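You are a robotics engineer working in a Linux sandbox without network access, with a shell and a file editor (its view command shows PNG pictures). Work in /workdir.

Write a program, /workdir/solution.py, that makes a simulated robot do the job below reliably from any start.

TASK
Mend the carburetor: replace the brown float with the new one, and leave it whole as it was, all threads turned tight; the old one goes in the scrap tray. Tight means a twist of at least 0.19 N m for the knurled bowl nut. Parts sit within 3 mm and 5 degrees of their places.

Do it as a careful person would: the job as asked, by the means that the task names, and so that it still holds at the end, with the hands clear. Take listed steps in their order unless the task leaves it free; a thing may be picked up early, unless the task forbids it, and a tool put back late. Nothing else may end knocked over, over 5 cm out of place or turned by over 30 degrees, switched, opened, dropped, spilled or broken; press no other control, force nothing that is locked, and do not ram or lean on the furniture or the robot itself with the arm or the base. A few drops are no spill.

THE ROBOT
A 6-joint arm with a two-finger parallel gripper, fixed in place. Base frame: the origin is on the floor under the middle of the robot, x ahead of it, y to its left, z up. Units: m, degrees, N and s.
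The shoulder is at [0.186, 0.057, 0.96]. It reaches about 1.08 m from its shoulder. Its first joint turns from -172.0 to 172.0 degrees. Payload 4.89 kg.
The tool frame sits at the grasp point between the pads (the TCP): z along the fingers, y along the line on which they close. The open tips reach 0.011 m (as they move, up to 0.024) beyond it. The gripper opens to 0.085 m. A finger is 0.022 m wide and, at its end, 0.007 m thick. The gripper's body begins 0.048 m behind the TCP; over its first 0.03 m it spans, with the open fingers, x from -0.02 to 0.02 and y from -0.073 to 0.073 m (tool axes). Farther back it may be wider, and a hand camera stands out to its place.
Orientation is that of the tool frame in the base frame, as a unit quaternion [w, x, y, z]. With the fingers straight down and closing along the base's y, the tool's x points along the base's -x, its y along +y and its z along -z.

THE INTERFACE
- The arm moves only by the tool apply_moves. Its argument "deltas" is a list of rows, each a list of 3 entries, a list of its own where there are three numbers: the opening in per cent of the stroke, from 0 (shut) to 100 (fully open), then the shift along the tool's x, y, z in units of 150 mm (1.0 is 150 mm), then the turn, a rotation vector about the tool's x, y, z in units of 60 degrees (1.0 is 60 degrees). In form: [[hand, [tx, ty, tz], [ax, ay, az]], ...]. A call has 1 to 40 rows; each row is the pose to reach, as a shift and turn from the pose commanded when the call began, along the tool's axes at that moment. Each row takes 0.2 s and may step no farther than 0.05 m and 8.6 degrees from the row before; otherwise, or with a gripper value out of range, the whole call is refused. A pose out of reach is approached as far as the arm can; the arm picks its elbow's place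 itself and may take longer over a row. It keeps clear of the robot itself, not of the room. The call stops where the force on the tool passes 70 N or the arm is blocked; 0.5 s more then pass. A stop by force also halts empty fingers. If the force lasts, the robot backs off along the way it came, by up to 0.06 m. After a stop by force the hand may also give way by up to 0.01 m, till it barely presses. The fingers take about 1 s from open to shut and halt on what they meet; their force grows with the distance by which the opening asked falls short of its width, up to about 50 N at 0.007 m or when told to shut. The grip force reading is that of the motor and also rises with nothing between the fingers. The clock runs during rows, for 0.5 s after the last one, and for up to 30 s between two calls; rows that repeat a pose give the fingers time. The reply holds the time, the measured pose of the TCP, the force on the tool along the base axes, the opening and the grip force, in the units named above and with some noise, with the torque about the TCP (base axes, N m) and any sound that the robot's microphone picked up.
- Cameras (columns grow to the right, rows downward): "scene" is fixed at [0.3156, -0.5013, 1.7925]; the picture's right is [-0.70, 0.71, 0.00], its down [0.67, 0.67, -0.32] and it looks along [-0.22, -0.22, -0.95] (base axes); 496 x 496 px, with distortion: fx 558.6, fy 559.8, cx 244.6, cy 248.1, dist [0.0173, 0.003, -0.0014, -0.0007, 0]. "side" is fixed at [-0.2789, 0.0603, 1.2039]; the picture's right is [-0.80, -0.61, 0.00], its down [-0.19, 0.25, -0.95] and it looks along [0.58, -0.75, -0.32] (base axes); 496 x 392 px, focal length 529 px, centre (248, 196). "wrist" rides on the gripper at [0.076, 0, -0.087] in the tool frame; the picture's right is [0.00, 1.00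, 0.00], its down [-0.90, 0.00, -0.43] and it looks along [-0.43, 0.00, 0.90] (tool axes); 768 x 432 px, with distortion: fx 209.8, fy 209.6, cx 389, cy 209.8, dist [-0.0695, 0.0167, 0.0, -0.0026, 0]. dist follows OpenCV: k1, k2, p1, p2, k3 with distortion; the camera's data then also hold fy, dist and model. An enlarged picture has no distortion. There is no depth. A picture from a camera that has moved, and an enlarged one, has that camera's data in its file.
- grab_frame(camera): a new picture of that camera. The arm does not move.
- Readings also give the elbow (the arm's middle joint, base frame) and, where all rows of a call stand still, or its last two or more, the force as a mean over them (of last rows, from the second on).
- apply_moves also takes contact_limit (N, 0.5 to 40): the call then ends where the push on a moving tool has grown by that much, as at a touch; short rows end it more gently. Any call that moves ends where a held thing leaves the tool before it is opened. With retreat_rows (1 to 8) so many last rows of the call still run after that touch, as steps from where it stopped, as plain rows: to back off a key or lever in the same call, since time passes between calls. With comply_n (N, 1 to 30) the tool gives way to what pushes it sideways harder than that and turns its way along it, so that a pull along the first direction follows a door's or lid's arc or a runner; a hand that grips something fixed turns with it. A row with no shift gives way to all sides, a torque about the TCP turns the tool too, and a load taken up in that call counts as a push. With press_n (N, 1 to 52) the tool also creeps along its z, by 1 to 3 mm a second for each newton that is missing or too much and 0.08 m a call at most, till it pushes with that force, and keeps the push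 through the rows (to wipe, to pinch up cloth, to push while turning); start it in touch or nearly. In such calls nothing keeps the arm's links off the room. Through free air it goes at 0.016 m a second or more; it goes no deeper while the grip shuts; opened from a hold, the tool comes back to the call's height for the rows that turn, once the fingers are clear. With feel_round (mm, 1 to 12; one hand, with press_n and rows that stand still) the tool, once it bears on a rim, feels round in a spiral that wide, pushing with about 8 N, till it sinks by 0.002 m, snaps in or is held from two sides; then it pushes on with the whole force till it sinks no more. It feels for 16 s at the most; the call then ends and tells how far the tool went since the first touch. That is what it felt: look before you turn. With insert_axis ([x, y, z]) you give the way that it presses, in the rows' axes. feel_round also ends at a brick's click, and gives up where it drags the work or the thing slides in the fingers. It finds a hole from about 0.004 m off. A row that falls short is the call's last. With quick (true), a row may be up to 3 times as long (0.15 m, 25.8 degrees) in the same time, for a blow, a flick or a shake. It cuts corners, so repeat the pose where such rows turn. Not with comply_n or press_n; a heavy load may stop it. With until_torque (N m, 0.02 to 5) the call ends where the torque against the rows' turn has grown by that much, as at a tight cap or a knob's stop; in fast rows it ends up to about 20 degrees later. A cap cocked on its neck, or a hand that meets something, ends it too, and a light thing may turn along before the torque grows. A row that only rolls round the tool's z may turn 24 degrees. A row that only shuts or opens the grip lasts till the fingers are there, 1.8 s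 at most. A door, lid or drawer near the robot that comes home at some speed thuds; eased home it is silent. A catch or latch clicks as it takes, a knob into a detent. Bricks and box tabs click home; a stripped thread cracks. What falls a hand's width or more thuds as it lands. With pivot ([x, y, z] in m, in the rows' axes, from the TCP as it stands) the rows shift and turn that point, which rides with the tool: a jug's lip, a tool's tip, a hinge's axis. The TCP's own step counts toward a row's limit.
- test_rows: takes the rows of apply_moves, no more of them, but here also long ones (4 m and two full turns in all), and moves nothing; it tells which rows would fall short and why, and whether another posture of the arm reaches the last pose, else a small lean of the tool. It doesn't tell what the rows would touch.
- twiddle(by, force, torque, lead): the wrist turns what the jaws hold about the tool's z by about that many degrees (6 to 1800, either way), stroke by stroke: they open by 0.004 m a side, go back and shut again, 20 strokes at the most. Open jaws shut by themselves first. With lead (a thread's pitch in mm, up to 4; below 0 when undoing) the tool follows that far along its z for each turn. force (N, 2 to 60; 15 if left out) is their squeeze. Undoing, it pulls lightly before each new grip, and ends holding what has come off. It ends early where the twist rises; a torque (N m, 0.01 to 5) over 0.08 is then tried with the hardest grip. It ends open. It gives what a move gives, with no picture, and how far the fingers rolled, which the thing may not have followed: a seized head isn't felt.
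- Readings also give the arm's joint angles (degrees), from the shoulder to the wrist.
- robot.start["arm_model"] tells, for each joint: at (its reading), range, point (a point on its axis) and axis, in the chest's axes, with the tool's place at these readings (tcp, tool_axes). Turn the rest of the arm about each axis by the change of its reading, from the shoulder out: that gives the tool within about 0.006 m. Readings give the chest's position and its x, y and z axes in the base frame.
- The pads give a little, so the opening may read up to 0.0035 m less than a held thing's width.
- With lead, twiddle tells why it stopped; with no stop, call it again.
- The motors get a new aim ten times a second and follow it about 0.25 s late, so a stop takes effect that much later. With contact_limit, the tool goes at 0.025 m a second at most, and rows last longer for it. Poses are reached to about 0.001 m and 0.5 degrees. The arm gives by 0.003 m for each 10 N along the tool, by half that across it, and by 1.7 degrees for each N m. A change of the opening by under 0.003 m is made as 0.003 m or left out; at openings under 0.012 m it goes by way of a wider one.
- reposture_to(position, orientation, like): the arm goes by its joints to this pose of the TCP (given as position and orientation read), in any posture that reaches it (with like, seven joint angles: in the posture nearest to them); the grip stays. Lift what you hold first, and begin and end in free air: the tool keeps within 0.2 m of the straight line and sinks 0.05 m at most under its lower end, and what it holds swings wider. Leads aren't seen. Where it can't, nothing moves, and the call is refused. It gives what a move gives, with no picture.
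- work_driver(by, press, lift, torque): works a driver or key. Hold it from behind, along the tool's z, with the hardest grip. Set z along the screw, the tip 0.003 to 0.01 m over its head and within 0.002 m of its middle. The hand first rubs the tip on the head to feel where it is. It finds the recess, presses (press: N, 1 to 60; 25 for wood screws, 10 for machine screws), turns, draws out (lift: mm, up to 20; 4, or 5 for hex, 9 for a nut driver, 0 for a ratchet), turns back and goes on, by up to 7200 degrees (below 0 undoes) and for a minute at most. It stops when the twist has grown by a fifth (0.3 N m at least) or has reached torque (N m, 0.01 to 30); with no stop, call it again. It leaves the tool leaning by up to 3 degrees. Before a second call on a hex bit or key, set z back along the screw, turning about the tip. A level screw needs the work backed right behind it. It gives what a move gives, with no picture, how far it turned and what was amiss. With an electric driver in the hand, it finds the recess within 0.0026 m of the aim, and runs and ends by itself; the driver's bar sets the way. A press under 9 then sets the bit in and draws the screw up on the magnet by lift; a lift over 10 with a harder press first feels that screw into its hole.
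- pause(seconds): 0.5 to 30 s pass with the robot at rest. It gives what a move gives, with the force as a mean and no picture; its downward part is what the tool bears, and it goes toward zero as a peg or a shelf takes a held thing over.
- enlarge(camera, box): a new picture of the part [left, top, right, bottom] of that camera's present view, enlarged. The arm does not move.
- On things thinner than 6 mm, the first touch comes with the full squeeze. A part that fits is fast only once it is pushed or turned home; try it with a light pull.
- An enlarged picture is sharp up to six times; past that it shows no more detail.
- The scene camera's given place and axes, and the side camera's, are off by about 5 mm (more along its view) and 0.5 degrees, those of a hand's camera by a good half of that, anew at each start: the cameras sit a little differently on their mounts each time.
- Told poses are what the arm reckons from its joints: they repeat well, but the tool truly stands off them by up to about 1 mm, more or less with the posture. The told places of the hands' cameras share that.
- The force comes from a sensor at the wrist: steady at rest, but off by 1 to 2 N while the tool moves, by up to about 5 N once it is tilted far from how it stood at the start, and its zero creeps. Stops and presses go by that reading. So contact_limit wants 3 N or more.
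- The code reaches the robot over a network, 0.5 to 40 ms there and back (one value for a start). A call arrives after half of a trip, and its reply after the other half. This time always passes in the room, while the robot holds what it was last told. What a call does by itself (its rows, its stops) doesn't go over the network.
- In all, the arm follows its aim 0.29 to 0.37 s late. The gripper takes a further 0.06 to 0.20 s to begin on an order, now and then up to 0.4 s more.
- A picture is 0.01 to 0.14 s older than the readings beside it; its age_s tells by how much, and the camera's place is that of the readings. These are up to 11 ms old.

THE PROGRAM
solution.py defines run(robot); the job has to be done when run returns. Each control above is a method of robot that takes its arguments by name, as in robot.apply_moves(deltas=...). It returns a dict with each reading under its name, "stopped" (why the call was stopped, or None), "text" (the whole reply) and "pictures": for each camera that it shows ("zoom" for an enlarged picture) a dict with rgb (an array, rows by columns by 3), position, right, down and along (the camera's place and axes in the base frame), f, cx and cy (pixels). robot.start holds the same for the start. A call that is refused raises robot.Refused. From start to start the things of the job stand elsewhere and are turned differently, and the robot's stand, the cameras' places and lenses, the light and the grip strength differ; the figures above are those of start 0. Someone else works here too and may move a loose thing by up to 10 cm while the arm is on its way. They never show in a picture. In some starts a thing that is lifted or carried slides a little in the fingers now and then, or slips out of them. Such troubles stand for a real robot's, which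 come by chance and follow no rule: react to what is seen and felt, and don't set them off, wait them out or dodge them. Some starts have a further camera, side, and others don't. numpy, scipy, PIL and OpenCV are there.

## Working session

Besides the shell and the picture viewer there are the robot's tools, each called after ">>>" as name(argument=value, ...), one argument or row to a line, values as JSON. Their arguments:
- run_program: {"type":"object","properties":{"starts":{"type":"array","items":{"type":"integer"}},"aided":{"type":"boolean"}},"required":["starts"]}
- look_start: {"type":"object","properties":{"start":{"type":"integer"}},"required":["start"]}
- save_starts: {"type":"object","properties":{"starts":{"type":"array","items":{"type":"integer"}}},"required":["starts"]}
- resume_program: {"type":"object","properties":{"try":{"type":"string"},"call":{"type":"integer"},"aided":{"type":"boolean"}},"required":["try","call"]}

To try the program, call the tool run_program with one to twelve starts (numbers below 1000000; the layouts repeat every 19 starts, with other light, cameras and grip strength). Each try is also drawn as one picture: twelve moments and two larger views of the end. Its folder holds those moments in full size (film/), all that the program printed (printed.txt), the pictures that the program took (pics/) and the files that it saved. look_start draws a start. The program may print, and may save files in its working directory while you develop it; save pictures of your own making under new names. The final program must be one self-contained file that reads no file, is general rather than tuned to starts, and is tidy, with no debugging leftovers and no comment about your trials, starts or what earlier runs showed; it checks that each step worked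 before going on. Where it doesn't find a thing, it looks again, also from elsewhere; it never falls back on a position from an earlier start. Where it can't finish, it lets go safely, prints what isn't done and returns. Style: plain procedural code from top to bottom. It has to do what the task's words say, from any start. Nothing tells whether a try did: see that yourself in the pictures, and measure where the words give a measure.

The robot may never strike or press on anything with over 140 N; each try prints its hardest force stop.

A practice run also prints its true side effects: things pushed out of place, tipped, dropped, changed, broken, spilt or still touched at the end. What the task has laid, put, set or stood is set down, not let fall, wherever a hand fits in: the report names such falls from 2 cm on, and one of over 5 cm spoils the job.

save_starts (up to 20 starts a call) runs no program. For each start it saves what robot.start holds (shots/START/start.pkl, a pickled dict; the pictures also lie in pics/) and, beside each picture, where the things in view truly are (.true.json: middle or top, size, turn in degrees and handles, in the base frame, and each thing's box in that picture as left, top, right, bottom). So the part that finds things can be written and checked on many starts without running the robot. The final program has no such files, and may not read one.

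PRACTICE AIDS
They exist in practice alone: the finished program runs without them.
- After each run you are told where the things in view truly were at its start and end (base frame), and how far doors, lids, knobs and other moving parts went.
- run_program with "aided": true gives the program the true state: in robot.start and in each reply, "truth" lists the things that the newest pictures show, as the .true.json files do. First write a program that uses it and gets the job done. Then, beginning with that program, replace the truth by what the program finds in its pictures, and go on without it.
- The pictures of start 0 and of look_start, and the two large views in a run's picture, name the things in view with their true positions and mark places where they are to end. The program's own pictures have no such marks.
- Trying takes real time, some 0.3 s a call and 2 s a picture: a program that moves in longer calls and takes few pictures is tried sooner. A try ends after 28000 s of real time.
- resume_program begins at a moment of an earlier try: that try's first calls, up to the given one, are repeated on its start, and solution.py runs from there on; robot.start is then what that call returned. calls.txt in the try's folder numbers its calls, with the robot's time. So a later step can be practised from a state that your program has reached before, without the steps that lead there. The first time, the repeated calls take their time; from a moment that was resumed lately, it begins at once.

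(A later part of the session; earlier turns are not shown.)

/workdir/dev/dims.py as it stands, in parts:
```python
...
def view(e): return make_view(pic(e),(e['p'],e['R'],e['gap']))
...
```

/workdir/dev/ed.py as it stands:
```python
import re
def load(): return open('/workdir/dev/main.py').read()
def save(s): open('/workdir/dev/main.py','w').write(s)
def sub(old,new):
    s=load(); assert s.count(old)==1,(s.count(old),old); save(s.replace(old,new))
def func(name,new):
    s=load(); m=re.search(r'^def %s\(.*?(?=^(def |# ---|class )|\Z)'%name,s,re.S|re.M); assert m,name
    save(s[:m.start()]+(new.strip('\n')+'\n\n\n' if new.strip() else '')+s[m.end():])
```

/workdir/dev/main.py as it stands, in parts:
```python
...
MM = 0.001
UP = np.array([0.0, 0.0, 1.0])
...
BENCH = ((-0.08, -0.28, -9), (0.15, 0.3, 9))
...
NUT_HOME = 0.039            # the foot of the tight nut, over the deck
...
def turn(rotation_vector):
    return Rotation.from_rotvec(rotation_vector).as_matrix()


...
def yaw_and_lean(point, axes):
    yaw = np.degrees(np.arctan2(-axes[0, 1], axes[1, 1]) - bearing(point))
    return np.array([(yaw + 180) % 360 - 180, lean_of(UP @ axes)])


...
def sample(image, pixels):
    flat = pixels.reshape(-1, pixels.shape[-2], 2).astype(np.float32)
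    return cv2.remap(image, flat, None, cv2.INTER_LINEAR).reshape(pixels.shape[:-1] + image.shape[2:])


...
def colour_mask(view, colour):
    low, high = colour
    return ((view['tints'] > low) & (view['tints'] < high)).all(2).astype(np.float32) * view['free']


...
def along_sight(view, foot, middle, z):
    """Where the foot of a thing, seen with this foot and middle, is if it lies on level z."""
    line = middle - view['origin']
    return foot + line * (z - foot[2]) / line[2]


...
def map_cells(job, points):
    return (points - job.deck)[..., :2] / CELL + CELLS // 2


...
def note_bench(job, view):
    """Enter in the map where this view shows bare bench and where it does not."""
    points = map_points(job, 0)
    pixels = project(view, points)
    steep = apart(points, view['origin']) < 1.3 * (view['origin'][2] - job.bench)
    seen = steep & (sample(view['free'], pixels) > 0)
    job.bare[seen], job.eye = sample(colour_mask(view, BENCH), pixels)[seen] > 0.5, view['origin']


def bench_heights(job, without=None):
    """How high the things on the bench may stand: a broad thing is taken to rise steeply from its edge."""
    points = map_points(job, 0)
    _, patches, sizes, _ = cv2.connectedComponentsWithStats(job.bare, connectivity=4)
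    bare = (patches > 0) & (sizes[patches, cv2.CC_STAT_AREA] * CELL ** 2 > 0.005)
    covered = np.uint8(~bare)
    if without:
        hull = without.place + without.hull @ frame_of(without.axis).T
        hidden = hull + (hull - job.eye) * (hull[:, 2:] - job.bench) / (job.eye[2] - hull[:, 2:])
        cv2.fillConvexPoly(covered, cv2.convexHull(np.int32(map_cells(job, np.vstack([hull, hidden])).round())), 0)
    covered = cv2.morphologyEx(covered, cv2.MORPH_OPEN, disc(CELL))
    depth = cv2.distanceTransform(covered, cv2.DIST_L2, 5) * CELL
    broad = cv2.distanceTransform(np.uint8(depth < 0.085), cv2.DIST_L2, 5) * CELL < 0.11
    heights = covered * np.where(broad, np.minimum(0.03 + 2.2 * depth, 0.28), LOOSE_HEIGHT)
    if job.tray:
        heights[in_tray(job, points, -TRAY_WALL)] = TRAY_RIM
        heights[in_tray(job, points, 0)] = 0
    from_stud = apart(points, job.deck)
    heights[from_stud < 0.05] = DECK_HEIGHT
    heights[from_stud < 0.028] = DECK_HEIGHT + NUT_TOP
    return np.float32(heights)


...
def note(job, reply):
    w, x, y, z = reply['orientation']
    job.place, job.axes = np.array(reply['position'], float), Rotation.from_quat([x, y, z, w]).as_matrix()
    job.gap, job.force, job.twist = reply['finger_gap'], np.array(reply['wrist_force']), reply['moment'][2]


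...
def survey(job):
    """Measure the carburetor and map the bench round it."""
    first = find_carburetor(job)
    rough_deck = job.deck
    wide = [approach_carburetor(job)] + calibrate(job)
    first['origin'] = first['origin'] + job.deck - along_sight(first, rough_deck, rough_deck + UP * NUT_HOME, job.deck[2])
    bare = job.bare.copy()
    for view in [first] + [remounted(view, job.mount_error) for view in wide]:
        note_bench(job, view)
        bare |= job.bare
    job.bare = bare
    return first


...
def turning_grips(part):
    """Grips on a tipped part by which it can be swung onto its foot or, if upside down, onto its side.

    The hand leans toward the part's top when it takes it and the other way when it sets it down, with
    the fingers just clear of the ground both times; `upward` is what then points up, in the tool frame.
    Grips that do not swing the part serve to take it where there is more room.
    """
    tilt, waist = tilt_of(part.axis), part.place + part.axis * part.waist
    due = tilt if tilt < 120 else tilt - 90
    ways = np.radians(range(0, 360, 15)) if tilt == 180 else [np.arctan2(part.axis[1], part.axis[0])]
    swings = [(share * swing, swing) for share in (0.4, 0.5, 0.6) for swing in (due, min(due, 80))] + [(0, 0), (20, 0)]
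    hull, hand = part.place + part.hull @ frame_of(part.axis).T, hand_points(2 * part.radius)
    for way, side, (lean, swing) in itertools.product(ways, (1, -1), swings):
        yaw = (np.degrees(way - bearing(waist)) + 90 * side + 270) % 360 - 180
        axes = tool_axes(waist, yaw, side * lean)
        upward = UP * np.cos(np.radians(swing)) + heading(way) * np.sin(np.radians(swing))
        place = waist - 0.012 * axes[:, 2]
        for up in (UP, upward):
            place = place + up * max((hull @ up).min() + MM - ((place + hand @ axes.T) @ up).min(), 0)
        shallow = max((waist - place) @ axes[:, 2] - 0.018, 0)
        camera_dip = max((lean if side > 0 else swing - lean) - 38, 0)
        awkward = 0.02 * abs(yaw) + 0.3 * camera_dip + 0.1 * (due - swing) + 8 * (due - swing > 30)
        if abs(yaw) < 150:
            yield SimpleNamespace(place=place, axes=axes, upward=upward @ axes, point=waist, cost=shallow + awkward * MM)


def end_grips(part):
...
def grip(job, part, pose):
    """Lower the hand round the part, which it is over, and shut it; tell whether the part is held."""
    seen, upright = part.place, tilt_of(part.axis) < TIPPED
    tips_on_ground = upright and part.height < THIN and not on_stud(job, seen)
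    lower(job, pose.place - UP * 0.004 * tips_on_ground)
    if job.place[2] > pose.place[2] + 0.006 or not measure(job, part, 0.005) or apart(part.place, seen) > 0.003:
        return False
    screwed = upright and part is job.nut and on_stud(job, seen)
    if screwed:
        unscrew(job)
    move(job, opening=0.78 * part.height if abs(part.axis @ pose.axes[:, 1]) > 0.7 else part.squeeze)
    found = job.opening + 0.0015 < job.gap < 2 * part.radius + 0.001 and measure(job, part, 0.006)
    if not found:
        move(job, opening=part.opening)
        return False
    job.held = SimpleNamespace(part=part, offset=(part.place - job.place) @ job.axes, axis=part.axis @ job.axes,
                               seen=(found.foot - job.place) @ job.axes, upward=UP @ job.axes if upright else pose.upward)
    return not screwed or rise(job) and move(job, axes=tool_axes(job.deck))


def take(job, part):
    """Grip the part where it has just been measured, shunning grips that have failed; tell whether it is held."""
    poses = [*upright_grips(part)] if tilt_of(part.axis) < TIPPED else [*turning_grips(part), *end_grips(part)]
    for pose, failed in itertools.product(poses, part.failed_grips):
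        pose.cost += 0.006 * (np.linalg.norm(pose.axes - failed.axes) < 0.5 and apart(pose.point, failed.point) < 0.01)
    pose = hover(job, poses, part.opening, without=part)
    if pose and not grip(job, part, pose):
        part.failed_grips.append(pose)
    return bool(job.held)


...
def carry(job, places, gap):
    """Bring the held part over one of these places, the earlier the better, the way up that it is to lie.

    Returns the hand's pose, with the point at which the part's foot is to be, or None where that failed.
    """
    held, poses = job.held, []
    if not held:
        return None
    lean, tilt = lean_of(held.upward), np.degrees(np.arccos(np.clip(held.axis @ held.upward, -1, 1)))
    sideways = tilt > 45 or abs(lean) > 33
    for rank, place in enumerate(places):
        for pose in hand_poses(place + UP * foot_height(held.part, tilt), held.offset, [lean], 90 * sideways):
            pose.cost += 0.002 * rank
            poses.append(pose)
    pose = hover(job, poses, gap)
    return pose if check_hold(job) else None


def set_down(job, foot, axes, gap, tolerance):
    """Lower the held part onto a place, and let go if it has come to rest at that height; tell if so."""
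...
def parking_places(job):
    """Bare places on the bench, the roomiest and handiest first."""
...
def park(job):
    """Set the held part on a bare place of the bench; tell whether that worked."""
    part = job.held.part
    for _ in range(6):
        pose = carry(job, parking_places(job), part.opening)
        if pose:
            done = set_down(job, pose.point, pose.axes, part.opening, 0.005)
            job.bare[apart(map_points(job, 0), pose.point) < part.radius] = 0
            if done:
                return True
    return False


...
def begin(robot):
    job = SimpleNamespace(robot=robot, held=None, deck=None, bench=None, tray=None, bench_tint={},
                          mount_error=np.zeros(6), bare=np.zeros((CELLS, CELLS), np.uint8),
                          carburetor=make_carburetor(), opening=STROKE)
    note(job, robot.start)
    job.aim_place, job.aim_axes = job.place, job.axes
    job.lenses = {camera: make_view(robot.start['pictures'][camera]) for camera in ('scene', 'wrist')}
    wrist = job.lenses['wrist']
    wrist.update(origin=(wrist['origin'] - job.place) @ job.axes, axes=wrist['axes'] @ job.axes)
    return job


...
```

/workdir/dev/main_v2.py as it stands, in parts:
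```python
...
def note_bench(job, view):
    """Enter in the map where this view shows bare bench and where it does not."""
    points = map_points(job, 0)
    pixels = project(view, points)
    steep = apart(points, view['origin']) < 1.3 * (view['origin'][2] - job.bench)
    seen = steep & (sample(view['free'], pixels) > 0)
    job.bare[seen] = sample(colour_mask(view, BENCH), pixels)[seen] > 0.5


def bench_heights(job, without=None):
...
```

```bash
cd /workdir && grep -v test_rows runs/026_start25/out.txt | sed -n '/^\[171 /,/^\[250 /p' | grep -E "< hover|contact_limit|KEY|accept b.* True|enlarge" | sed 's/wrist_force/F/; s/moment.*finger_gap/gap/' | cut -c1-210 | head -48;  grep -v test_rows runs/026_start30/out.txt | sed -n '/^\[165 /,/^\[215 /p' | grep -E "< hover|contact_limit|KEY|check_hold T" | sed 's/wrist_force/F/; s/moment.*finger_gap/gap/' | cut -c1-210 | head -30
```

```text
[171 382.7]       KEY dropped brown float row 8 from [218.1, -0.2, 3.4] to [172.9, 2.1, -57.3] tilt 0 fresh True
[171 382.7]     KEY no hover
[171 382.7]     < hover  
[175 388.9]       < hover  lean 0 then 0 yaw 75 cost 1.5 point [198.2, -824.3, 749.4]
[177 388.9]       enlarge wrist pic 61
[180 392.8]       < hover  lean 0 then 0 yaw 75 cost 1.5 point [154.1, -821.1, 749.4]
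[182 392.8]       enlarge wrist pic 64
[182 392.8]       < accept brown float True q 0.88 tilt 0 head 0 true ([153.0, -822.0, 750.0], 0, True) place [153.9, -821.2, 739.3] free-place [0.0, -0.0, -0.1] ERR [0.9, 0.8, -0.6]
[185 397.5]     < hover  lean 0 then 0 yaw 0 cost 0.0 point [238.1, -824.1, 743.3]
[188 399.9]     < hover  lean 0 then 0 yaw 0 cost 0.0 point [153.9, -821.2, 749.4]
[189 405.1]     apply_moves {'contact_limit': 8} 21 position: [0.1536, -0.8216, 0.8021]; F: [-0.1, 0.2, -0.4]; gap: 0.0541; gripper_force: 0.0
[190 408.6]     apply_moves {'contact_limit': 4} 14 position: [0.1538, -0.8218, 0.767]; F: [0.2, 0.6, -0.3]; gap: 0.0541; gripper_force: 0.0
[191 408.6]       enlarge wrist pic 67
[191 408.6]       < accept brown float True q 0.96 tilt 0 head 0 true ([153.0, -822.0, 750.0], 0, True) place [153.6, -821.2, 739.3] free-place [0.0, -0.0, -0.0] ERR [0.6, 0.8, -0.6]
[193 416.3]   KEY not taken brown float 0.0541
[197 420.3]       < hover  lean 0 then 0 yaw 0 cost 0.0 point [153.6, -821.2, 749.4]
[199 420.3]       enlarge wrist pic 69
[199 420.3]       < accept brown float True q 0.86 tilt 0 head 0 true ([152.0, -822.0, 750.0], 0, True) place [152.0, -822.0, 739.3] free-place [0.0, -0.1, -0.2] ERR [0.0, 0.0, -0.6]
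[202 423.2]     < hover  lean 0 then 0 yaw 0 cost 0.0 point [235.1, -815.1, 743.3]
[205 426.1]     < hover  lean 0 then 0 yaw 30 cost 0.6 point [152.0, -822.0, 749.4]
[206 431.2]     apply_moves {'contact_limit': 8} 21 position: [0.1523, -0.8223, 0.8027]; F: [-0.1, -0.3, -0.4]; gap: 0.0541; gripper_force: 0.0
[207 433.3]     apply_moves {'contact_limit': 4} 14 position: [0.1524, -0.8222, 0.7895]; F: [0.6, 0.6, 0.9]; gap: 0.0541; gripper_force: 0.6; stopped in row 8: the force on the tool changed by as much as was as
[207 433.3]   KEY not taken brown float 0.0541
[211 437.7]       < hover  lean 0 then 0 yaw 0 cost 0.0 point [152.0, -822.0, 749.4]
[213 437.7]       enlarge wrist pic 73
[213 437.7]       < accept brown float True q 0.87 tilt 0 head 0 true ([152.0, -822.0, 750.0], 0, True) place [152.1, -822.0, 739.3] free-place [0.0, -0.1, -0.2] ERR [0.1, 0.0, -0.6]
[216 440.8]     < hover  lean 0 then 0 yaw 0 cost 0.0 point [235.1, -815.1, 743.3]
[219 443.2]     < hover  lean 0 then 0 yaw 0 cost 6.0 point [152.1, -822.0, 749.4]
[220 448.3]     apply_moves {'contact_limit': 8} 21 position: [0.1524, -0.822, 0.802]; F: [-0.6, 0.0, -0.6]; gap: 0.0541; gripper_force: 0.1
[221 451.8]     apply_moves {'contact_limit': 4} 14 position: [0.1524, -0.8219, 0.7671]; F: [-0.3, 0.0, 0.0]; gap: 0.0541; gripper_force: 0.1
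[222 451.8]       enlarge wrist pic 76
[222 451.8]       < accept brown float True q 0.97 tilt 0 head 0 true ([152.0, -822.0, 750.0], 0, True) place [152.1, -821.8, 739.3] free-place [-0.0, 0.3, 0.4] ERR [0.1, 0.2, -0.6]
[224 459.5]   KEY not taken brown float 0.0541
[228 463.5]       < hover  lean 0 then 0 yaw 0 cost 0.0 point [152.1, -821.8, 749.4]
[230 463.5]       enlarge wrist pic 78
[230 463.5]       < accept brown float True q 0.82 tilt 0 head 0 true ([151.0, -823.0, 750.0], 0, True) place [150.9, -822.0, 739.3] free-place [0.0, -0.1, -0.5] ERR [-0.1, 1.0, -0.6]
[233 466.8]     < hover  lean 0 then 0 yaw 0 cost 0.0 point [235.1, -815.1, 743.3]
[236 469.6]     < hover  lean 0 then 0 yaw -30 cost 0.6 point [150.9, -822.0, 749.4]
[237 474.8]     apply_moves {'contact_limit': 8} 21 position: [0.1507, -0.8217, 0.8021]; F: [-0.6, 0.4, -0.9]; gap: 0.0541; gripper_force: 0.0
[238 476.8]     apply_moves {'contact_limit': 4} 14 position: [0.1508, -0.8215, 0.7895]; F: [-0.1, 0.4, 0.7]; gap: 0.0541; gripper_force: 0.2; stopped in row 7: the force on the tool changed by as much as was a
[238 476.8]   KEY not taken brown float 0.0541
[242 481.2]       < hover  lean 0 then 0 yaw 0 cost 0.0 point [150.9, -822.0, 749.4]
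[244 481.2]       enlarge wrist pic 82
[244 481.2]       < accept brown float True q 0.85 tilt 0 head 0 true ([151.0, -823.0, 750.0], 0, True) place [150.8, -822.0, 739.3] free-place [0.0, -0.1, -0.4] ERR [-0.2, 1.0, -0.6]
[247 484.2]     < hover  lean 0 then 0 yaw 0 cost 0.0 point [235.1, -815.1, 743.3]
[165 404.8]       KEY dropped brown float row 4 from [0.7, 139.2, 3.0] to [9.1, 79.0, -52.0] tilt 22 fresh True
[165 404.8]     KEY no hover
[165 404.8]     < hover  
[169 409.7]       < hover  lean 0 then 0 yaw 30 cost 0.6 point [875.6, 19.2, 751.1]
[173 421.9]       < hover  lean 0 then 0 yaw -90 cost 1.8 point [884.8, -41.6, 751.1]
[177 433.6]     < hover  lean -13 then 9 yaw 74 cost 1.5 point [884.3, -41.5, 756.8]
[178 438.6]     apply_moves {'contact_limit': 8} 20 position: [0.8852, -0.0374, 0.8068]; F: [-0.6, 0.3, -0.2]; gap: 0.0536; gripper_force: 0.0
[179 442.0]     apply_moves {'contact_limit': 4} 14 position: [0.8858, -0.0375, 0.7724]; F: [-0.9, 0.4, -0.2]; gap: 0.0536; gripper_force: 0.1
[185 449.6]     < hover  lean 9 then 9 yaw 0 cost 4.3 point [808.9, -0.0, 741.4]
[186 449.6]     < check_hold True brown float q 0.39 offset [1.6, -0.0, 25.7] HELDERR ([0.7, -0.2, 13.4], 2)
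[187 451.4]       apply_moves {'contact_limit': 8} 4 position: [0.8063, -0.0003, 0.7939]; F: [-0.7, 1.5, -0.4]; gap: 0.0389; gripper_force: 17.3
[188 453.5]       apply_moves {'contact_limit': 4} 14 position: [0.807, 0.0003, 0.7798]; F: [-0.4, 1.1, 0.0]; gap: 0.0389; gripper_force: 17.3; stopped in row 8: the force on the tool changed by as much as was 
[189 453.5]       < check_hold True brown float q 0.35 offset [1.6, -0.0, 25.7] HELDERR ([0.5, 0.4, 13.3], 2)
[189 453.5]     KEY not down brown float high [0.5, 0.2, 12.7] [-0.4  1.1  0. ]
[192 457.7]     < hover  lean 9 then 9 yaw 0 cost 4.3 point [706.9, -111.0, 741.4]
[193 457.7]     < check_hold True brown float q 0.38 offset [1.6, -0.0, 25.7] HELDERR ([0.6, 0.1, 13.0], 3)
[194 459.5]       apply_moves {'contact_limit': 8} 4 position: [0.7046, -0.1103, 0.7938]; F: [-0.3, 0.8, -0.2]; gap: 0.0389; gripper_force: 17.7
[195 461.5]       apply_moves {'contact_limit': 4} 14 position: [0.7047, -0.1103, 0.7794]; F: [-0.7, 1.4, -0.2]; gap: 0.0389; gripper_force: 17.7; stopped in row 8: the force on the tool changed by as much as w
[196 461.5]       < check_hold True brown float q 0.34 offset [1.6, -0.0, 25.7] HELDERR ([-0.0, 0.4, 12.8], 2)
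[196 461.5]     KEY not down brown float high [-0.1, 0.2, 12.3] [-0.7  1.4 -0.2]
[199 465.3]     < hover  lean 9 then 9 yaw 0 cost 4.3 point [724.9, -3.0, 741.4]
[200 465.3]     < check_hold True brown float q 0.34 offset [1.6, -0.0, 25.7] HELDERR ([0.2, -0.0, 13.3], 2)
[201 467.1]       apply_moves {'contact_limit': 8} 4 position: [0.7232, -0.0031, 0.7943]; F: [-0.6, 0.9, -0.3]; gap: 0.0389; gripper_force: 17.7
[202 469.2]       apply_moves {'contact_limit': 4} 14 position: [0.723, -0.003, 0.7794]; F: [-0.9, 0.9, -0.1]; gap: 0.0389; gripper_force: 18.0; stopped in row 8: the force on the tool changed by as much as was
[203 469.2]       < check_hold True brown float q 0.34 offset [1.6, -0.0, 25.7] HELDERR ([0.4, 0.2, 12.8], 2)
[203 469.2]     KEY not down brown float high [0.3, 0.0, 12.3] [-0.9  0.9 -0.1]
[206 474.6]     < hover  lean 9 then 9 yaw 0 cost 4.3 point [748.9, -279.0, 741.4]
[207 474.6]     < check_hold True brown float q 0.41 offset [4.8, -0.7, 33.8] HELDERR ([-1.4, 0.3, 5.0], 2)
[209 479.3]       apply_moves {'contact_limit': 4} 17 position: [0.7495, -0.2786, 0.7795]; F: [-0.8, 0.8, 0.0]; gap: 0.0389; gripper_force: 17.9; stopped in row 14: the force on the tool changed by as much as w
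[214 484.9]       < hover  lean 0 then 0 yaw 0 cost 0.0 point [749.1, -278.9, 751.1]
```

```bash
cd /workdir && python - <<'E'
import sys; sys.path.insert(0,'dev')
from ed import *
sub('''    job.bare[seen], job.eye = sample(colour_mask(view, BENCH), pixels)[seen] > 0.5, view['origin']
''','''    job.bare[seen] = sample(colour_mask(view, BENCH), pixels)[seen] > 0.5
    job.eyes = job.eyes[-2:] + [view['origin']]
''')
sub('''        hidden = hull + (hull - job.eye) * (hull[:, 2:] - job.bench) / (job.eye[2] - hull[:, 2:])
        cv2.fillConvexPoly(covered, cv2.convexHull(np.int32(map_cells(job, np.vstack([hull, hidden])).round())), 0)
''','''        hidden = [hull + (hull - eye) * (hull[:, 2:] - job.bench) / (eye[2] - hull[:, 2:]) for eye in job.eyes]
        cv2.fillConvexPoly(covered, cv2.convexHull(np.int32(map_cells(job, np.vstack([hull, *hidden])).round())), 0)
''')
sub('''    """How high the things on the bench may stand: a broad thing is taken to rise steeply from its edge."""''',
'''    """How high the things on the bench may stand: a broad thing is taken to rise steeply from its edge.

    A part can be left out, with what it hid from the latest views.
    """''')
sub("bench_tint={},\n","bench_tint={}, eyes=[],\n")
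sub("pose.cost += 0.006 * (np","pose.cost += 0.015 * (np")
sub('''    for _ in range(6):
        pose = carry(job, parking_places(job), part.opening)
        if pose:
            done = set_down(job, pose.point, pose.axes, part.opening, 0.005)
''','''    for tolerance in (0.005, 0.005, 0.01, 0.015, 0.02, 0.02):
        pose = carry(job, parking_places(job), part.opening)
        if pose:
            done = set_down(job, pose.point, pose.axes, part.opening, tolerance)
''')
E
awk 'length>120{print FILENAME":"FNR": "length}' dev/main.py; grep -v test_rows runs/026_start22/out.txt | grep -E "< hover  lean|KEY" | sed -n '/dropped float bowl row 2 from \[-5.6/,/recovered/p' | cut -c1-150 | head -60
```

```text
dev/main.py:841: 122
dev/main.py:912: 121
dev/main.py:1007: 122
[239 474.8]       KEY dropped float bowl row 2 from [-5.6, 34.1, 94.0] to [-108.3, 186.7, -50.0] tilt 180 fresh True
[239 474.8]     KEY no hover
[243 480.1]       < hover  lean 0 then 0 yaw -75 cost 1.5 point [768.7, -36.6, 758.2]
[248 486.8]       < hover  lean 0 then 0 yaw 0 cost 0.0 point [774.3, -70.7, 826.2]
[253 492.0]       < hover  lean 0 then 0 yaw -30 cost 0.6 point [675.3, 115.3, 758.2]
[257 503.7]     < hover  lean -54 then 36 yaw 4 cost 0.1 point [666.0, 115.4, 760.6]
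[265 521.1]     < hover  lean 36 then 36 yaw 90 cost 18.0 point [660.3, -133.7, 766.6]
[274 534.5]       < hover  lean 0 then 0 yaw 0 cost 0.0 point [664.2, -115.9, 758.2]
[278 543.8]     < hover  lean 0 then 0 yaw 89 cost 18.7 point [664.4, -117.7, 766.7]
[286 561.9]     < hover  lean 0 then 0 yaw -90 cost 0.0 point [741.3, 55.3, 766.6]
[294 573.0]       < hover  lean 0 then 0 yaw -45 cost 0.9 point [742.9, 37.2, 758.2]
[298 580.1]       < hover  lean 0 then 0 yaw -60 cost 1.2 point [762.0, 38.8, 758.2]
[302 587.0]     < hover  lean 0 then 0 yaw -88 cost 18.8 point [762.0, 41.0, 766.5]
[310 605.0]     < hover  lean 0 then 0 yaw 90 cost 0.0 point [660.3, -136.7, 766.6]
[319 618.1]       < hover  lean 0 then 0 yaw 0 cost 0.0 point [664.3, -118.9, 758.2]
[323 626.8]     < hover  lean 0 then 0 yaw 88 cost 18.7 point [661.6, -120.9, 766.7]
[331 644.8]     < hover  lean 0 then 0 yaw -90 cost 0.0 point [753.3, 58.3, 766.6]
[340 656.5]       < hover  lean 0 then 0 yaw -60 cost 1.2 point [754.9, 40.2, 758.2]
[344 664.2]     < hover  lean 0 then 0 yaw -88 cost 18.8 point [755.9, 42.5, 766.6]
[352 680.0]     < hover  lean 0 then 0 yaw -90 cost 0.0 point [657.3, -133.7, 766.6]
[360 690.2]       < hover  lean 0 then 0 yaw -75 cost 1.5 point [653.4, -151.4, 758.2]
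[364 701.6]     < hover  lean 36 then -54 yaw 92 cost 1.8 point [649.0, -147.8, 766.5]
[369 712.5]       KEY measure off float bowl [-0.9, -3.1, 0.6] q 0.85 tilt 90 head -102 true ([649.0, -150.0, 766.0], 90, True)
[372 722.9]     < hover  lean -54 then -54 yaw -90 cost 27.0 point [633.3, -64.7, 740.2]
[381 736.9]       < hover  lean 0 then 0 yaw 0 cost 0.0 point [633.2, -64.8, 758.2]
[385 739.2]     < hover  lean 0 then 0 yaw 0 cost 0.0 point [633.1, -63.5, 758.2]
[393 754.1]     < hover  lean 0 then 0 yaw 0 cost 0.1 point [774.3, -70.7, 808.0]
[401 764.5]       < hover  lean 0 then 0 yaw 0 cost 0.0 point [774.3, -70.6, 826.1]
[403 764.5] KEY recovered float bowl in 182 calls
```

```bash
cd /workdir && python - <<'E'
import sys; sys.path.insert(0,'dev')
from ed import *
sub('''    sideways = tilt > 45 or abs(lean) > 33
''','''    yaw = min(abs(yaw_and_lean(job.aim_place, job.aim_axes)[0]), 90)
    best_yaw = 90 if abs(lean) > 33 else (90 - yaw) * (tilt > 45)
''')
sub("[lean], 90 * sideways)","[lean], best_yaw)")
sub('''    Returns the hand's pose, with the point at which the part's foot is to be, or None where that failed.
''','''    A hand that leans far is turned across the arm; a part that stays on its side gets a quarter turn.
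    Returns the hand's pose, with the point at which the part's foot is to be, or None where that failed.
''')
sub('''    first['origin'] = first['origin'] + job.deck - along_sight(first, rough_deck, rough_deck + UP * NUT_HOME, job.deck[2])
''','''    seen_deck = along_sight(first, rough_deck, rough_deck + UP * NUT_HOME, job.deck[2])
    first['origin'] = first['origin'] + job.deck - seen_deck
''')
sub('''            yield SimpleNamespace(place=place, axes=axes, upward=upward @ axes, point=waist, cost=shallow + awkward * MM)
''','''            yield SimpleNamespace(place=place, axes=axes, upward=upward @ axes, point=waist,
                                  cost=shallow + awkward * MM)
''')
sub('''    job.held = SimpleNamespace(part=part, offset=(part.place - job.place) @ job.axes, axis=part.axis @ job.axes,
                               seen=(found.foot - job.place) @ job.axes, upward=UP @ job.axes if upright else pose.upward)
''','''    job.held = SimpleNamespace(part=part, offset=(part.place - job.place) @ job.axes, axis=part.axis @ job.axes,
                               seen=(found.foot - job.place) @ job.axes,
                               upward=UP @ job.axes if upright else pose.upward)
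''')
E
awk 'length>120{print FILENAME":"FNR": "length}' dev/main.py; cp dev/main.py dev/main_v4.py; cat dev/main.py dev/wrap.py > solution.py
```

```text
(no output)
```

>>> run_program(
  starts=[33,34,35,36,37,38,39,40,43,44,45,47],
  aided=true,
)

```text
start 33: the program ran to its end; ended at 928 s after 468 calls; force stops 0; side effects: none; picture: runs/027_start33/film.png
truly, at the start (base frame, m): new float middle [0.124, -0.948, 0.75], turned 90.0 degrees; float bowl middle [-0.02, -0.875, 0.826], turned -180.0 degrees; red sealing washer middle [-0.02, -0.875, 0.845], turned -180.0 degrees; knurled bowl nut middle [-0.02, -0.875, 0.854], turned -180.0 degrees; scrap tray top [0.24, -0.875, 0.744], turned 180.0 degrees
truly, at the end (base frame, m): new float middle [-0.02, -0.875, 0.822], turned 96.0 degrees; float bowl middle [-0.02, -0.875, 0.826], turned 63.0 degrees; red sealing washer middle [-0.02, -0.875, 0.845], turned -177.0 degrees; knurled bowl nut middle [-0.02, -0.875, 0.854], turned 171.0 degrees; brown float middle [0.237, -0.875, 0.754], turned -163.0 degrees; scrap tray top [0.24, -0.875, 0.744], turned 180.0 degrees; carburetor parts board middle [-0.215, -0.865, 0.752], turned -180.0 degrees; scrap tray middle [0.24, -0.875, 0.755], turned 180.0 degrees; carburetor leaflet middle [-0.013, -1.117, 0.873], turned -176.0 degrees
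199: The float bowl slipped out of the fingers.
200: no hover
302: not down float bowl high [0.7, 0.3, 6.1] [ 0.2 -0.6  0.6]
349: The bowl nut slipped out of the fingers.
350: no hover
391: The bowl nut slipped out of the fingers.
392: no hover
463: The carburetor is mended.
calls 468 tests 92 pics 123 clock 927.5 real 1196 cpu 84 nut yaw 171.0

start 34: the program ran to its end; ended at 679 s after 286 calls; force stops 0; side effects: none; picture: runs/027_start34/film.png
truly, at the start (base frame, m): new float middle [0.698, -0.113, 0.75], turned 98.0 degrees; float bowl middle [0.825, -0.17, 0.826], turned -90.0 degrees; knurled bowl nut middle [0.825, -0.17, 0.854], turned -90.0 degrees; scrap tray top [0.762, 0.022, 0.744], turned 65.0 degrees; tall flange nut middle [0.781, 0.211, 0.754], turned -90.0 degrees; tall flange nut middle [0.781, 0.267, 0.754], turned -90.0 degrees; tall flange nut middle [0.781, 0.323, 0.754], turned -90.0 degrees; scrap tray middle [0.762, 0.022, 0.755], turned 65.0 degrees; joint parts board middle [0.815, 0.295, 0.747], turned -90.0 degrees; bearing cup middle [0.847, 0.211, 0.761], turned -90.0 degrees; bearing cup middle [0.847, 0.267, 0.761], turned -90.0 degrees; bearing cup middle [0.847, 0.323, 0.761], turned -90.0 degrees
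truly, at the end (base frame, m): new float middle [0.825, -0.17, 0.822], turned 95.0 degrees; float bowl middle [0.825, -0.171, 0.826], turned -91.0 degrees; red sealing washer middle [0.825, -0.17, 0.845], turned -86.0 degrees; knurled bowl nut middle [0.825, -0.17, 0.854], turned -140.0 degrees; brown float middle [0.759, 0.021, 0.754], turned -75.0 degrees; scrap tray top [0.762, 0.022, 0.744], turned 65.0 degrees; scrap tray middle [0.762, 0.022, 0.755], turned 65.0 degrees; carburetor parts board middle [0.815, -0.365, 0.752], turned -90.0 degrees
281: The carburetor is mended.
calls 286 tests 37 pics 82 clock 678.7 real 844 cpu 34 nut yaw -140.0

start 35: the program ran to its end; ended at 695 s after 290 calls; force stops 0; side effects: none; picture: runs/027_start35/film.png
truly, at the start (base frame, m): new float middle [0.716, -0.087, 0.75], turned 142.0 degrees; float bowl middle [0.825, -0.17, 0.826], turned -90.0 degrees; knurled bowl nut middle [0.825, -0.17, 0.854], turned -90.0 degrees; scrap tray top [0.825, 0.09, 0.744], turned -90.0 degrees; blue-topped workpiece middle [0.39, -0.425, 0.75], turned 180.0 degrees; short parallel middle [0.365, -0.52, 0.748], turned 180.0 degrees; short parallel middle [0.415, -0.52, 0.748], turned 180.0 degrees; strap clamp middle [0.393, -0.595, 0.745], turned 180.0 degrees; strap clamp middle [0.393, -0.643, 0.745], turned 180.0 degrees
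truly, at the end (base frame, m): new float middle [0.825, -0.17, 0.822], turned 137.0 degrees; float bowl middle [0.826, -0.17, 0.826], turned -90.0 degrees; red sealing washer middle [0.824, -0.17, 0.845], turned -81.0 degrees; knurled bowl nut middle [0.825, -0.17, 0.854], turned -138.0 degrees; brown float middle [0.826, 0.092, 0.754], turned -70.0 degrees; scrap tray top [0.825, 0.09, 0.744], turned -90.0 degrees; carburetor parts board middle [0.815, -0.365, 0.752], turned -90.0 degrees; scrap tray middle [0.825, 0.09, 0.755], turned -90.0 degrees; carburetor leaflet middle [1.11, -0.21, 0.873], turned -78.0 degrees
285: The carburetor is mended.
calls 290 tests 38 pics 84 clock 695.2 real 848 cpu 33 nut yaw -138.0

start 36: the program ran to its end; ended at 701 s after 301 calls; force stops 0; side effects: none; picture: runs/027_start36/film.png
truly, at the start (base frame, m): new float middle [0.835, 0.029, 0.75], turned 64.0 degrees; float bowl middle [0.875, -0.12, 0.826], turned -90.0 degrees; knurled bowl nut middle [0.875, -0.12, 0.854], turned -90.0 degrees; scrap tray top [0.875, 0.14, 0.744], turned -90.0 degrees
truly, at the end (base frame, m): new float middle [0.874, -0.12, 0.822], turned 128.0 degrees; float bowl middle [0.875, -0.12, 0.826], turned -89.0 degrees; red sealing washer middle [0.874, -0.12, 0.845], turned -89.0 degrees; knurled bowl nut middle [0.875, -0.12, 0.854], turned -140.0 degrees; brown float middle [0.876, 0.138, 0.754], turned -72.0 degrees; scrap tray top [0.875, 0.14, 0.744], turned -90.0 degrees; carburetor parts board middle [0.865, -0.315, 0.752], turned -90.0 degrees; scrap tray middle [0.875, 0.14, 0.755], turned -90.0 degrees; carburetor leaflet middle [1.141, -0.134, 0.873], turned -74.0 degrees
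147: not taken new float 0.0537
296: The carburetor is mended.
calls 301 tests 39 pics 86 clock 701.3 real 886 cpu 36 nut yaw -140.0

start 37: the program ran to its end; ended at 702 s after 285 calls; force stops 0; side effects: none; picture: runs/027_start37/film.png
truly, at the start (base frame, m): new float middle [0.861, 0.04, 0.75], turned 153.0 degrees; float bowl middle [0.875, -0.07, 0.826], turned -90.0 degrees; knurled bowl nut middle [0.875, -0.07, 0.854], turned -90.0 degrees; scrap tray top [0.758, 0.082, 0.744], turned -97.0 degrees; blue-topped workpiece middle [0.44, -0.325, 0.75], turned 180.0 degrees; short parallel middle [0.415, -0.42, 0.748], turned 180.0 degrees; short parallel middle [0.465, -0.42, 0.748], turned 180.0 degrees; strap clamp middle [0.443, -0.495, 0.745], turned 180.0 degrees; strap clamp middle [0.443, -0.543, 0.745], turned 180.0 degrees; tall step block middle [0.405, -0.595, 0.762], turned 180.0 degrees; tall step block middle [0.485, -0.595, 0.762], turned 180.0 degrees
truly, at the end (base frame, m): new float middle [0.875, -0.07, 0.822], turned -169.0 degrees; float bowl middle [0.875, -0.07, 0.826], turned -90.0 degrees; red sealing washer middle [0.875, -0.07, 0.845], turned -56.0 degrees; knurled bowl nut middle [0.875, -0.07, 0.854], turned -137.0 degrees; brown float middle [0.758, 0.083, 0.754], turned -78.0 degrees; scrap tray top [0.758, 0.082, 0.744], turned -97.0 degrees; scrap tray middle [0.758, 0.082, 0.755], turned -97.0 degrees; carburetor parts board middle [0.865, -0.265, 0.752], turned -90.0 degrees
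280: The carburetor is mended.
calls 285 tests 36 pics 80 clock 702.4 real 862 cpu 32 nut yaw -137.0

start 38: the program ran to its end; ended at 689 s after 346 calls; force stops 0; side effects: none; picture: runs/027_start38/film.png
truly, at the start (base frame, m): new float middle [0.015, -0.598, 0.75], turned 4.0 degrees; float bowl middle [-0.02, -0.725, 0.826], turned -180.0 degrees; knurled bowl nut middle [-0.02, -0.725, 0.854], turned -180.0 degrees; scrap tray top [0.142, -0.739, 0.744], turned 57.0 degrees; tall flange nut middle [0.361, -0.681, 0.754], turned -180.0 degrees
truly, at the end (base frame, m): new float middle [-0.02, -0.725, 0.822], turned -13.0 degrees; float bowl middle [-0.02, -0.726, 0.826], turned -179.0 degrees; red sealing washer middle [-0.02, -0.725, 0.845], turned -177.0 degrees; knurled bowl nut middle [-0.02, -0.725, 0.854], turned 133.0 degrees; brown float middle [0.142, -0.738, 0.754], turned -152.0 degrees; scrap tray top [0.142, -0.739, 0.744], turned 57.0 degrees; scrap tray middle [0.142, -0.739, 0.755], turned 57.0 degrees; tall flange nut middle [0.361, -0.681, 0.754], turned -180.0 degrees; bearing cup middle [0.361, -0.747, 0.761], turned -180.0 degrees; carburetor parts board middle [-0.215, -0.715, 0.752], turned -180.0 degrees; tall flange nut middle [0.417, -0.681, 0.754], turned -180.0 degrees; bearing cup middle [0.417, -0.747, 0.761], turned -180.0 degrees; carburetor leaflet middle [0.116, -1.034, 0.873], turned 165.0 degrees
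338: The carburetor is mended.
calls 346 tests 99 pics 80 clock 688.8 real 909 cpu 34 nut yaw 133.0

start 39: the program ran to its end; ended at 695 s after 331 calls; force stops 0; side effects: none; picture: runs/027_start39/film.png
truly, at the start (base frame, m): new float middle [0.998, -0.123, 0.75], turned 71.0 degrees; float bowl middle [0.925, -0.07, 0.826], turned -90.0 degrees; knurled bowl nut middle [0.925, -0.07, 0.854], turned -90.0 degrees; scrap tray top [0.807, -0.032, 0.744], turned 122.0 degrees; scrap tray middle [0.807, -0.032, 0.755], turned 122.0 degrees
truly, at the end (base frame, m): new float middle [0.925, -0.069, 0.822], turned 74.0 degrees; float bowl middle [0.925, -0.07, 0.826], turned -86.0 degrees; red sealing washer middle [0.925, -0.07, 0.845], turned -86.0 degrees; knurled bowl nut middle [0.925, -0.07, 0.854], turned -167.0 degrees; brown float middle [0.805, -0.035, 0.754], turned -88.0 degrees; scrap tray top [0.807, -0.032, 0.744], turned 122.0 degrees; scrap tray middle [0.807, -0.032, 0.755], turned 122.0 degrees; carburetor parts board middle [0.915, -0.265, 0.752], turned -90.0 degrees; carburetor leaflet middle [1.174, -0.123, 0.873], turned -81.0 degrees
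326: The carburetor is mended.
calls 331 tests 82 pics 80 clock 695.1 real 891 cpu 33 nut yaw -167.0

start 40: the program ran to its end; ended at 713 s after 311 calls; force stops 0; side effects: none; picture: runs/027_start40/film.png
truly, at the start (base frame, m): new float middle [0.9, -0.073, 0.75], turned 72.0 degrees; float bowl middle [0.875, -0.22, 0.826], turned -90.0 degrees; knurled bowl nut middle [0.875, -0.22, 0.854], turned -90.0 degrees; scrap tray top [0.754, -0.083, 0.744], turned 31.0 degrees; scrap tray middle [0.754, -0.083, 0.755], turned 31.0 degrees; tall flange nut middle [0.831, 0.161, 0.754], turned -90.0 degrees; tall flange nut middle [0.831, 0.217, 0.754], turned -90.0 degrees; bearing cup middle [0.897, 0.161, 0.761], turned -90.0 degrees; tall flange nut middle [0.831, 0.273, 0.754], turned -90.0 degrees
truly, at the end (base frame, m): new float middle [0.875, -0.22, 0.822], turned 60.0 degrees; float bowl middle [0.876, -0.22, 0.826], turned 108.0 degrees; red sealing washer middle [0.874, -0.22, 0.845], turned -89.0 degrees; knurled bowl nut middle [0.875, -0.22, 0.854], turned 61.0 degrees; brown float middle [0.752, -0.082, 0.754], turned -112.0 degrees; scrap tray top [0.754, -0.083, 0.744], turned 31.0 degrees; scrap tray middle [0.754, -0.083, 0.755], turned 31.0 degrees; carburetor parts board middle [0.865, -0.415, 0.752], turned -90.0 degrees; carburetor leaflet middle [1.146, -0.266, 0.873], turned -99.0 degrees
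176: The float bowl slipped out of the fingers.
177: no hover
306: The carburetor is mended.
calls 311 tests 41 pics 89 clock 713.2 real 880 cpu 41 nut yaw 61.0

start 43: the program ran to its end; ended at 722 s after 299 calls; force stops 0; side effects: none; picture: runs/027_start43/film.png
truly, at the start (base frame, m): new float middle [0.711, -0.023, 0.75], turned 172.0 degrees; float bowl middle [0.825, -0.17, 0.826], turned -90.0 degrees; knurled bowl nut middle [0.825, -0.17, 0.854], turned -90.0 degrees; scrap tray top [0.825, 0.09, 0.744], turned -90.0 degrees; tall flange nut middle [0.781, 0.323, 0.754], turned -90.0 degrees; tall flange nut middle [0.781, 0.267, 0.754], turned -90.0 degrees; tall flange nut middle [0.781, 0.379, 0.754], turned -90.0 degrees; tall flange nut middle [0.781, 0.211, 0.754], turned -90.0 degrees; joint parts board middle [0.815, 0.295, 0.747], turned -90.0 degrees; bearing cup middle [0.847, 0.323, 0.761], turned -90.0 degrees; bearing cup middle [0.847, 0.267, 0.761], turned -90.0 degrees
truly, at the end (base frame, m): new float middle [0.825, -0.17, 0.822], turned 162.0 degrees; float bowl middle [0.825, -0.17, 0.826], turned -91.0 degrees; red sealing washer middle [0.825, -0.17, 0.845], turned -85.0 degrees; knurled bowl nut middle [0.825, -0.17, 0.854], turned -140.0 degrees; brown float middle [0.825, 0.091, 0.754], turned -70.0 degrees; scrap tray top [0.825, 0.09, 0.744], turned -90.0 degrees; carburetor parts board middle [0.815, -0.365, 0.752], turned -90.0 degrees; scrap tray middle [0.825, 0.09, 0.755], turned -90.0 degrees; carburetor leaflet middle [1.123, -0.191, 0.873], turned -77.0 degrees
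147: not taken new float 0.0541
294: The carburetor is mended.
calls 299 tests 39 pics 85 clock 721.5 real 892 cpu 34 nut yaw -140.0

start 44: the program ran to its end; ended at 694 s after 285 calls; force stops 0; side effects: none; picture: runs/027_start44/film.png
truly, at the start (base frame, m): new float middle [0.089, -0.857, 0.75], turned 98.0 degrees; float bowl middle [-0.02, -0.825, 0.826], turned 180.0 degrees; knurled bowl nut middle [-0.02, -0.825, 0.854], turned 180.0 degrees; scrap tray top [0.24, -0.825, 0.744], turned 180.0 degrees; scrap tray middle [0.24, -0.825, 0.755], turned 180.0 degrees; tall flange nut middle [0.361, -0.781, 0.754], turned 180.0 degrees
truly, at the end (base frame, m): new float middle [-0.02, -0.825, 0.822], turned 165.0 degrees; float bowl middle [-0.02, -0.826, 0.826], turned -180.0 degrees; red sealing washer middle [-0.02, -0.825, 0.845], turned -177.0 degrees; knurled bowl nut middle [-0.02, -0.825, 0.854], turned 132.0 degrees; brown float middle [0.238, -0.825, 0.754], turned -163.0 degrees; scrap tray top [0.24, -0.825, 0.744], turned 180.0 degrees; carburetor parts board middle [-0.215, -0.815, 0.752], turned 180.0 degrees; scrap tray middle [0.24, -0.825, 0.755], turned 180.0 degrees
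280: The carburetor is mended.
calls 285 tests 36 pics 80 clock 694.2 real 866 cpu 36 nut yaw 132.0

start 45: the program ran to its end; ended at 720 s after 351 calls; force stops 0; side effects: none; picture: runs/027_start45/film.png
truly, at the start (base frame, m): new float middle [0.105, -0.64, 0.75], turned 63.0 degrees; float bowl middle [-0.02, -0.775, 0.826], turned 180.0 degrees; knurled bowl nut middle [-0.02, -0.775, 0.854], turned 180.0 degrees; scrap tray top [0.109, -0.82, 0.744], turned -179.0 degrees; carburetor parts board middle [-0.215, -0.765, 0.752], turned 180.0 degrees
truly, at the end (base frame, m): new float middle [-0.02, -0.774, 0.822], turned 53.0 degrees; float bowl middle [-0.02, -0.775, 0.826], turned -180.0 degrees; red sealing washer middle [-0.02, -0.775, 0.845], turned -179.0 degrees; knurled bowl nut middle [-0.02, -0.775, 0.854], turned 132.0 degrees; brown float middle [0.109, -0.82, 0.754], turned -170.0 degrees; scrap tray top [0.109, -0.82, 0.744], turned -179.0 degrees; scrap tray middle [0.109, -0.82, 0.755], turned -179.0 degrees; carburetor parts board middle [-0.215, -0.765, 0.752], turned 180.0 degrees
346: The carburetor is mended.
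calls 351 tests 66 pics 105 clock 719.6 real 973 cpu 52 nut yaw 132.0

start 47: the program ran to its end; ended at 695 s after 297 calls; force stops 0; side effects: none; picture: runs/027_start47/film.png
truly, at the start (base frame, m): new float middle [0.791, 0.064, 0.75], turned -23.0 degrees; float bowl middle [0.825, -0.07, 0.826], turned -90.0 degrees; knurled bowl nut middle [0.825, -0.07, 0.854], turned -90.0 degrees; scrap tray top [0.825, 0.19, 0.744], turned -90.0 degrees; blue-topped workpiece middle [0.39, -0.325, 0.75], turned 180.0 degrees; short parallel middle [0.415, -0.42, 0.748], turned 180.0 degrees; short parallel middle [0.365, -0.42, 0.748], turned 180.0 degrees; strap clamp middle [0.393, -0.495, 0.745], turned 180.0 degrees
truly, at the end (base frame, m): new float middle [0.825, -0.07, 0.822], turned -33.0 degrees; float bowl middle [0.825, -0.07, 0.826], turned -89.0 degrees; red sealing washer middle [0.824, -0.07, 0.845], turned -88.0 degrees; knurled bowl nut middle [0.825, -0.07, 0.854], turned -139.0 degrees; brown float middle [0.825, 0.191, 0.754], turned -71.0 degrees; scrap tray top [0.825, 0.19, 0.744], turned -90.0 degrees; carburetor parts board middle [0.815, -0.265, 0.752], turned -90.0 degrees; scrap tray middle [0.825, 0.19, 0.755], turned -90.0 degrees
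292: The carburetor is mended.
calls 297 tests 39 pics 86 clock 694.6 real 892 cpu 35 nut yaw -139.0
```

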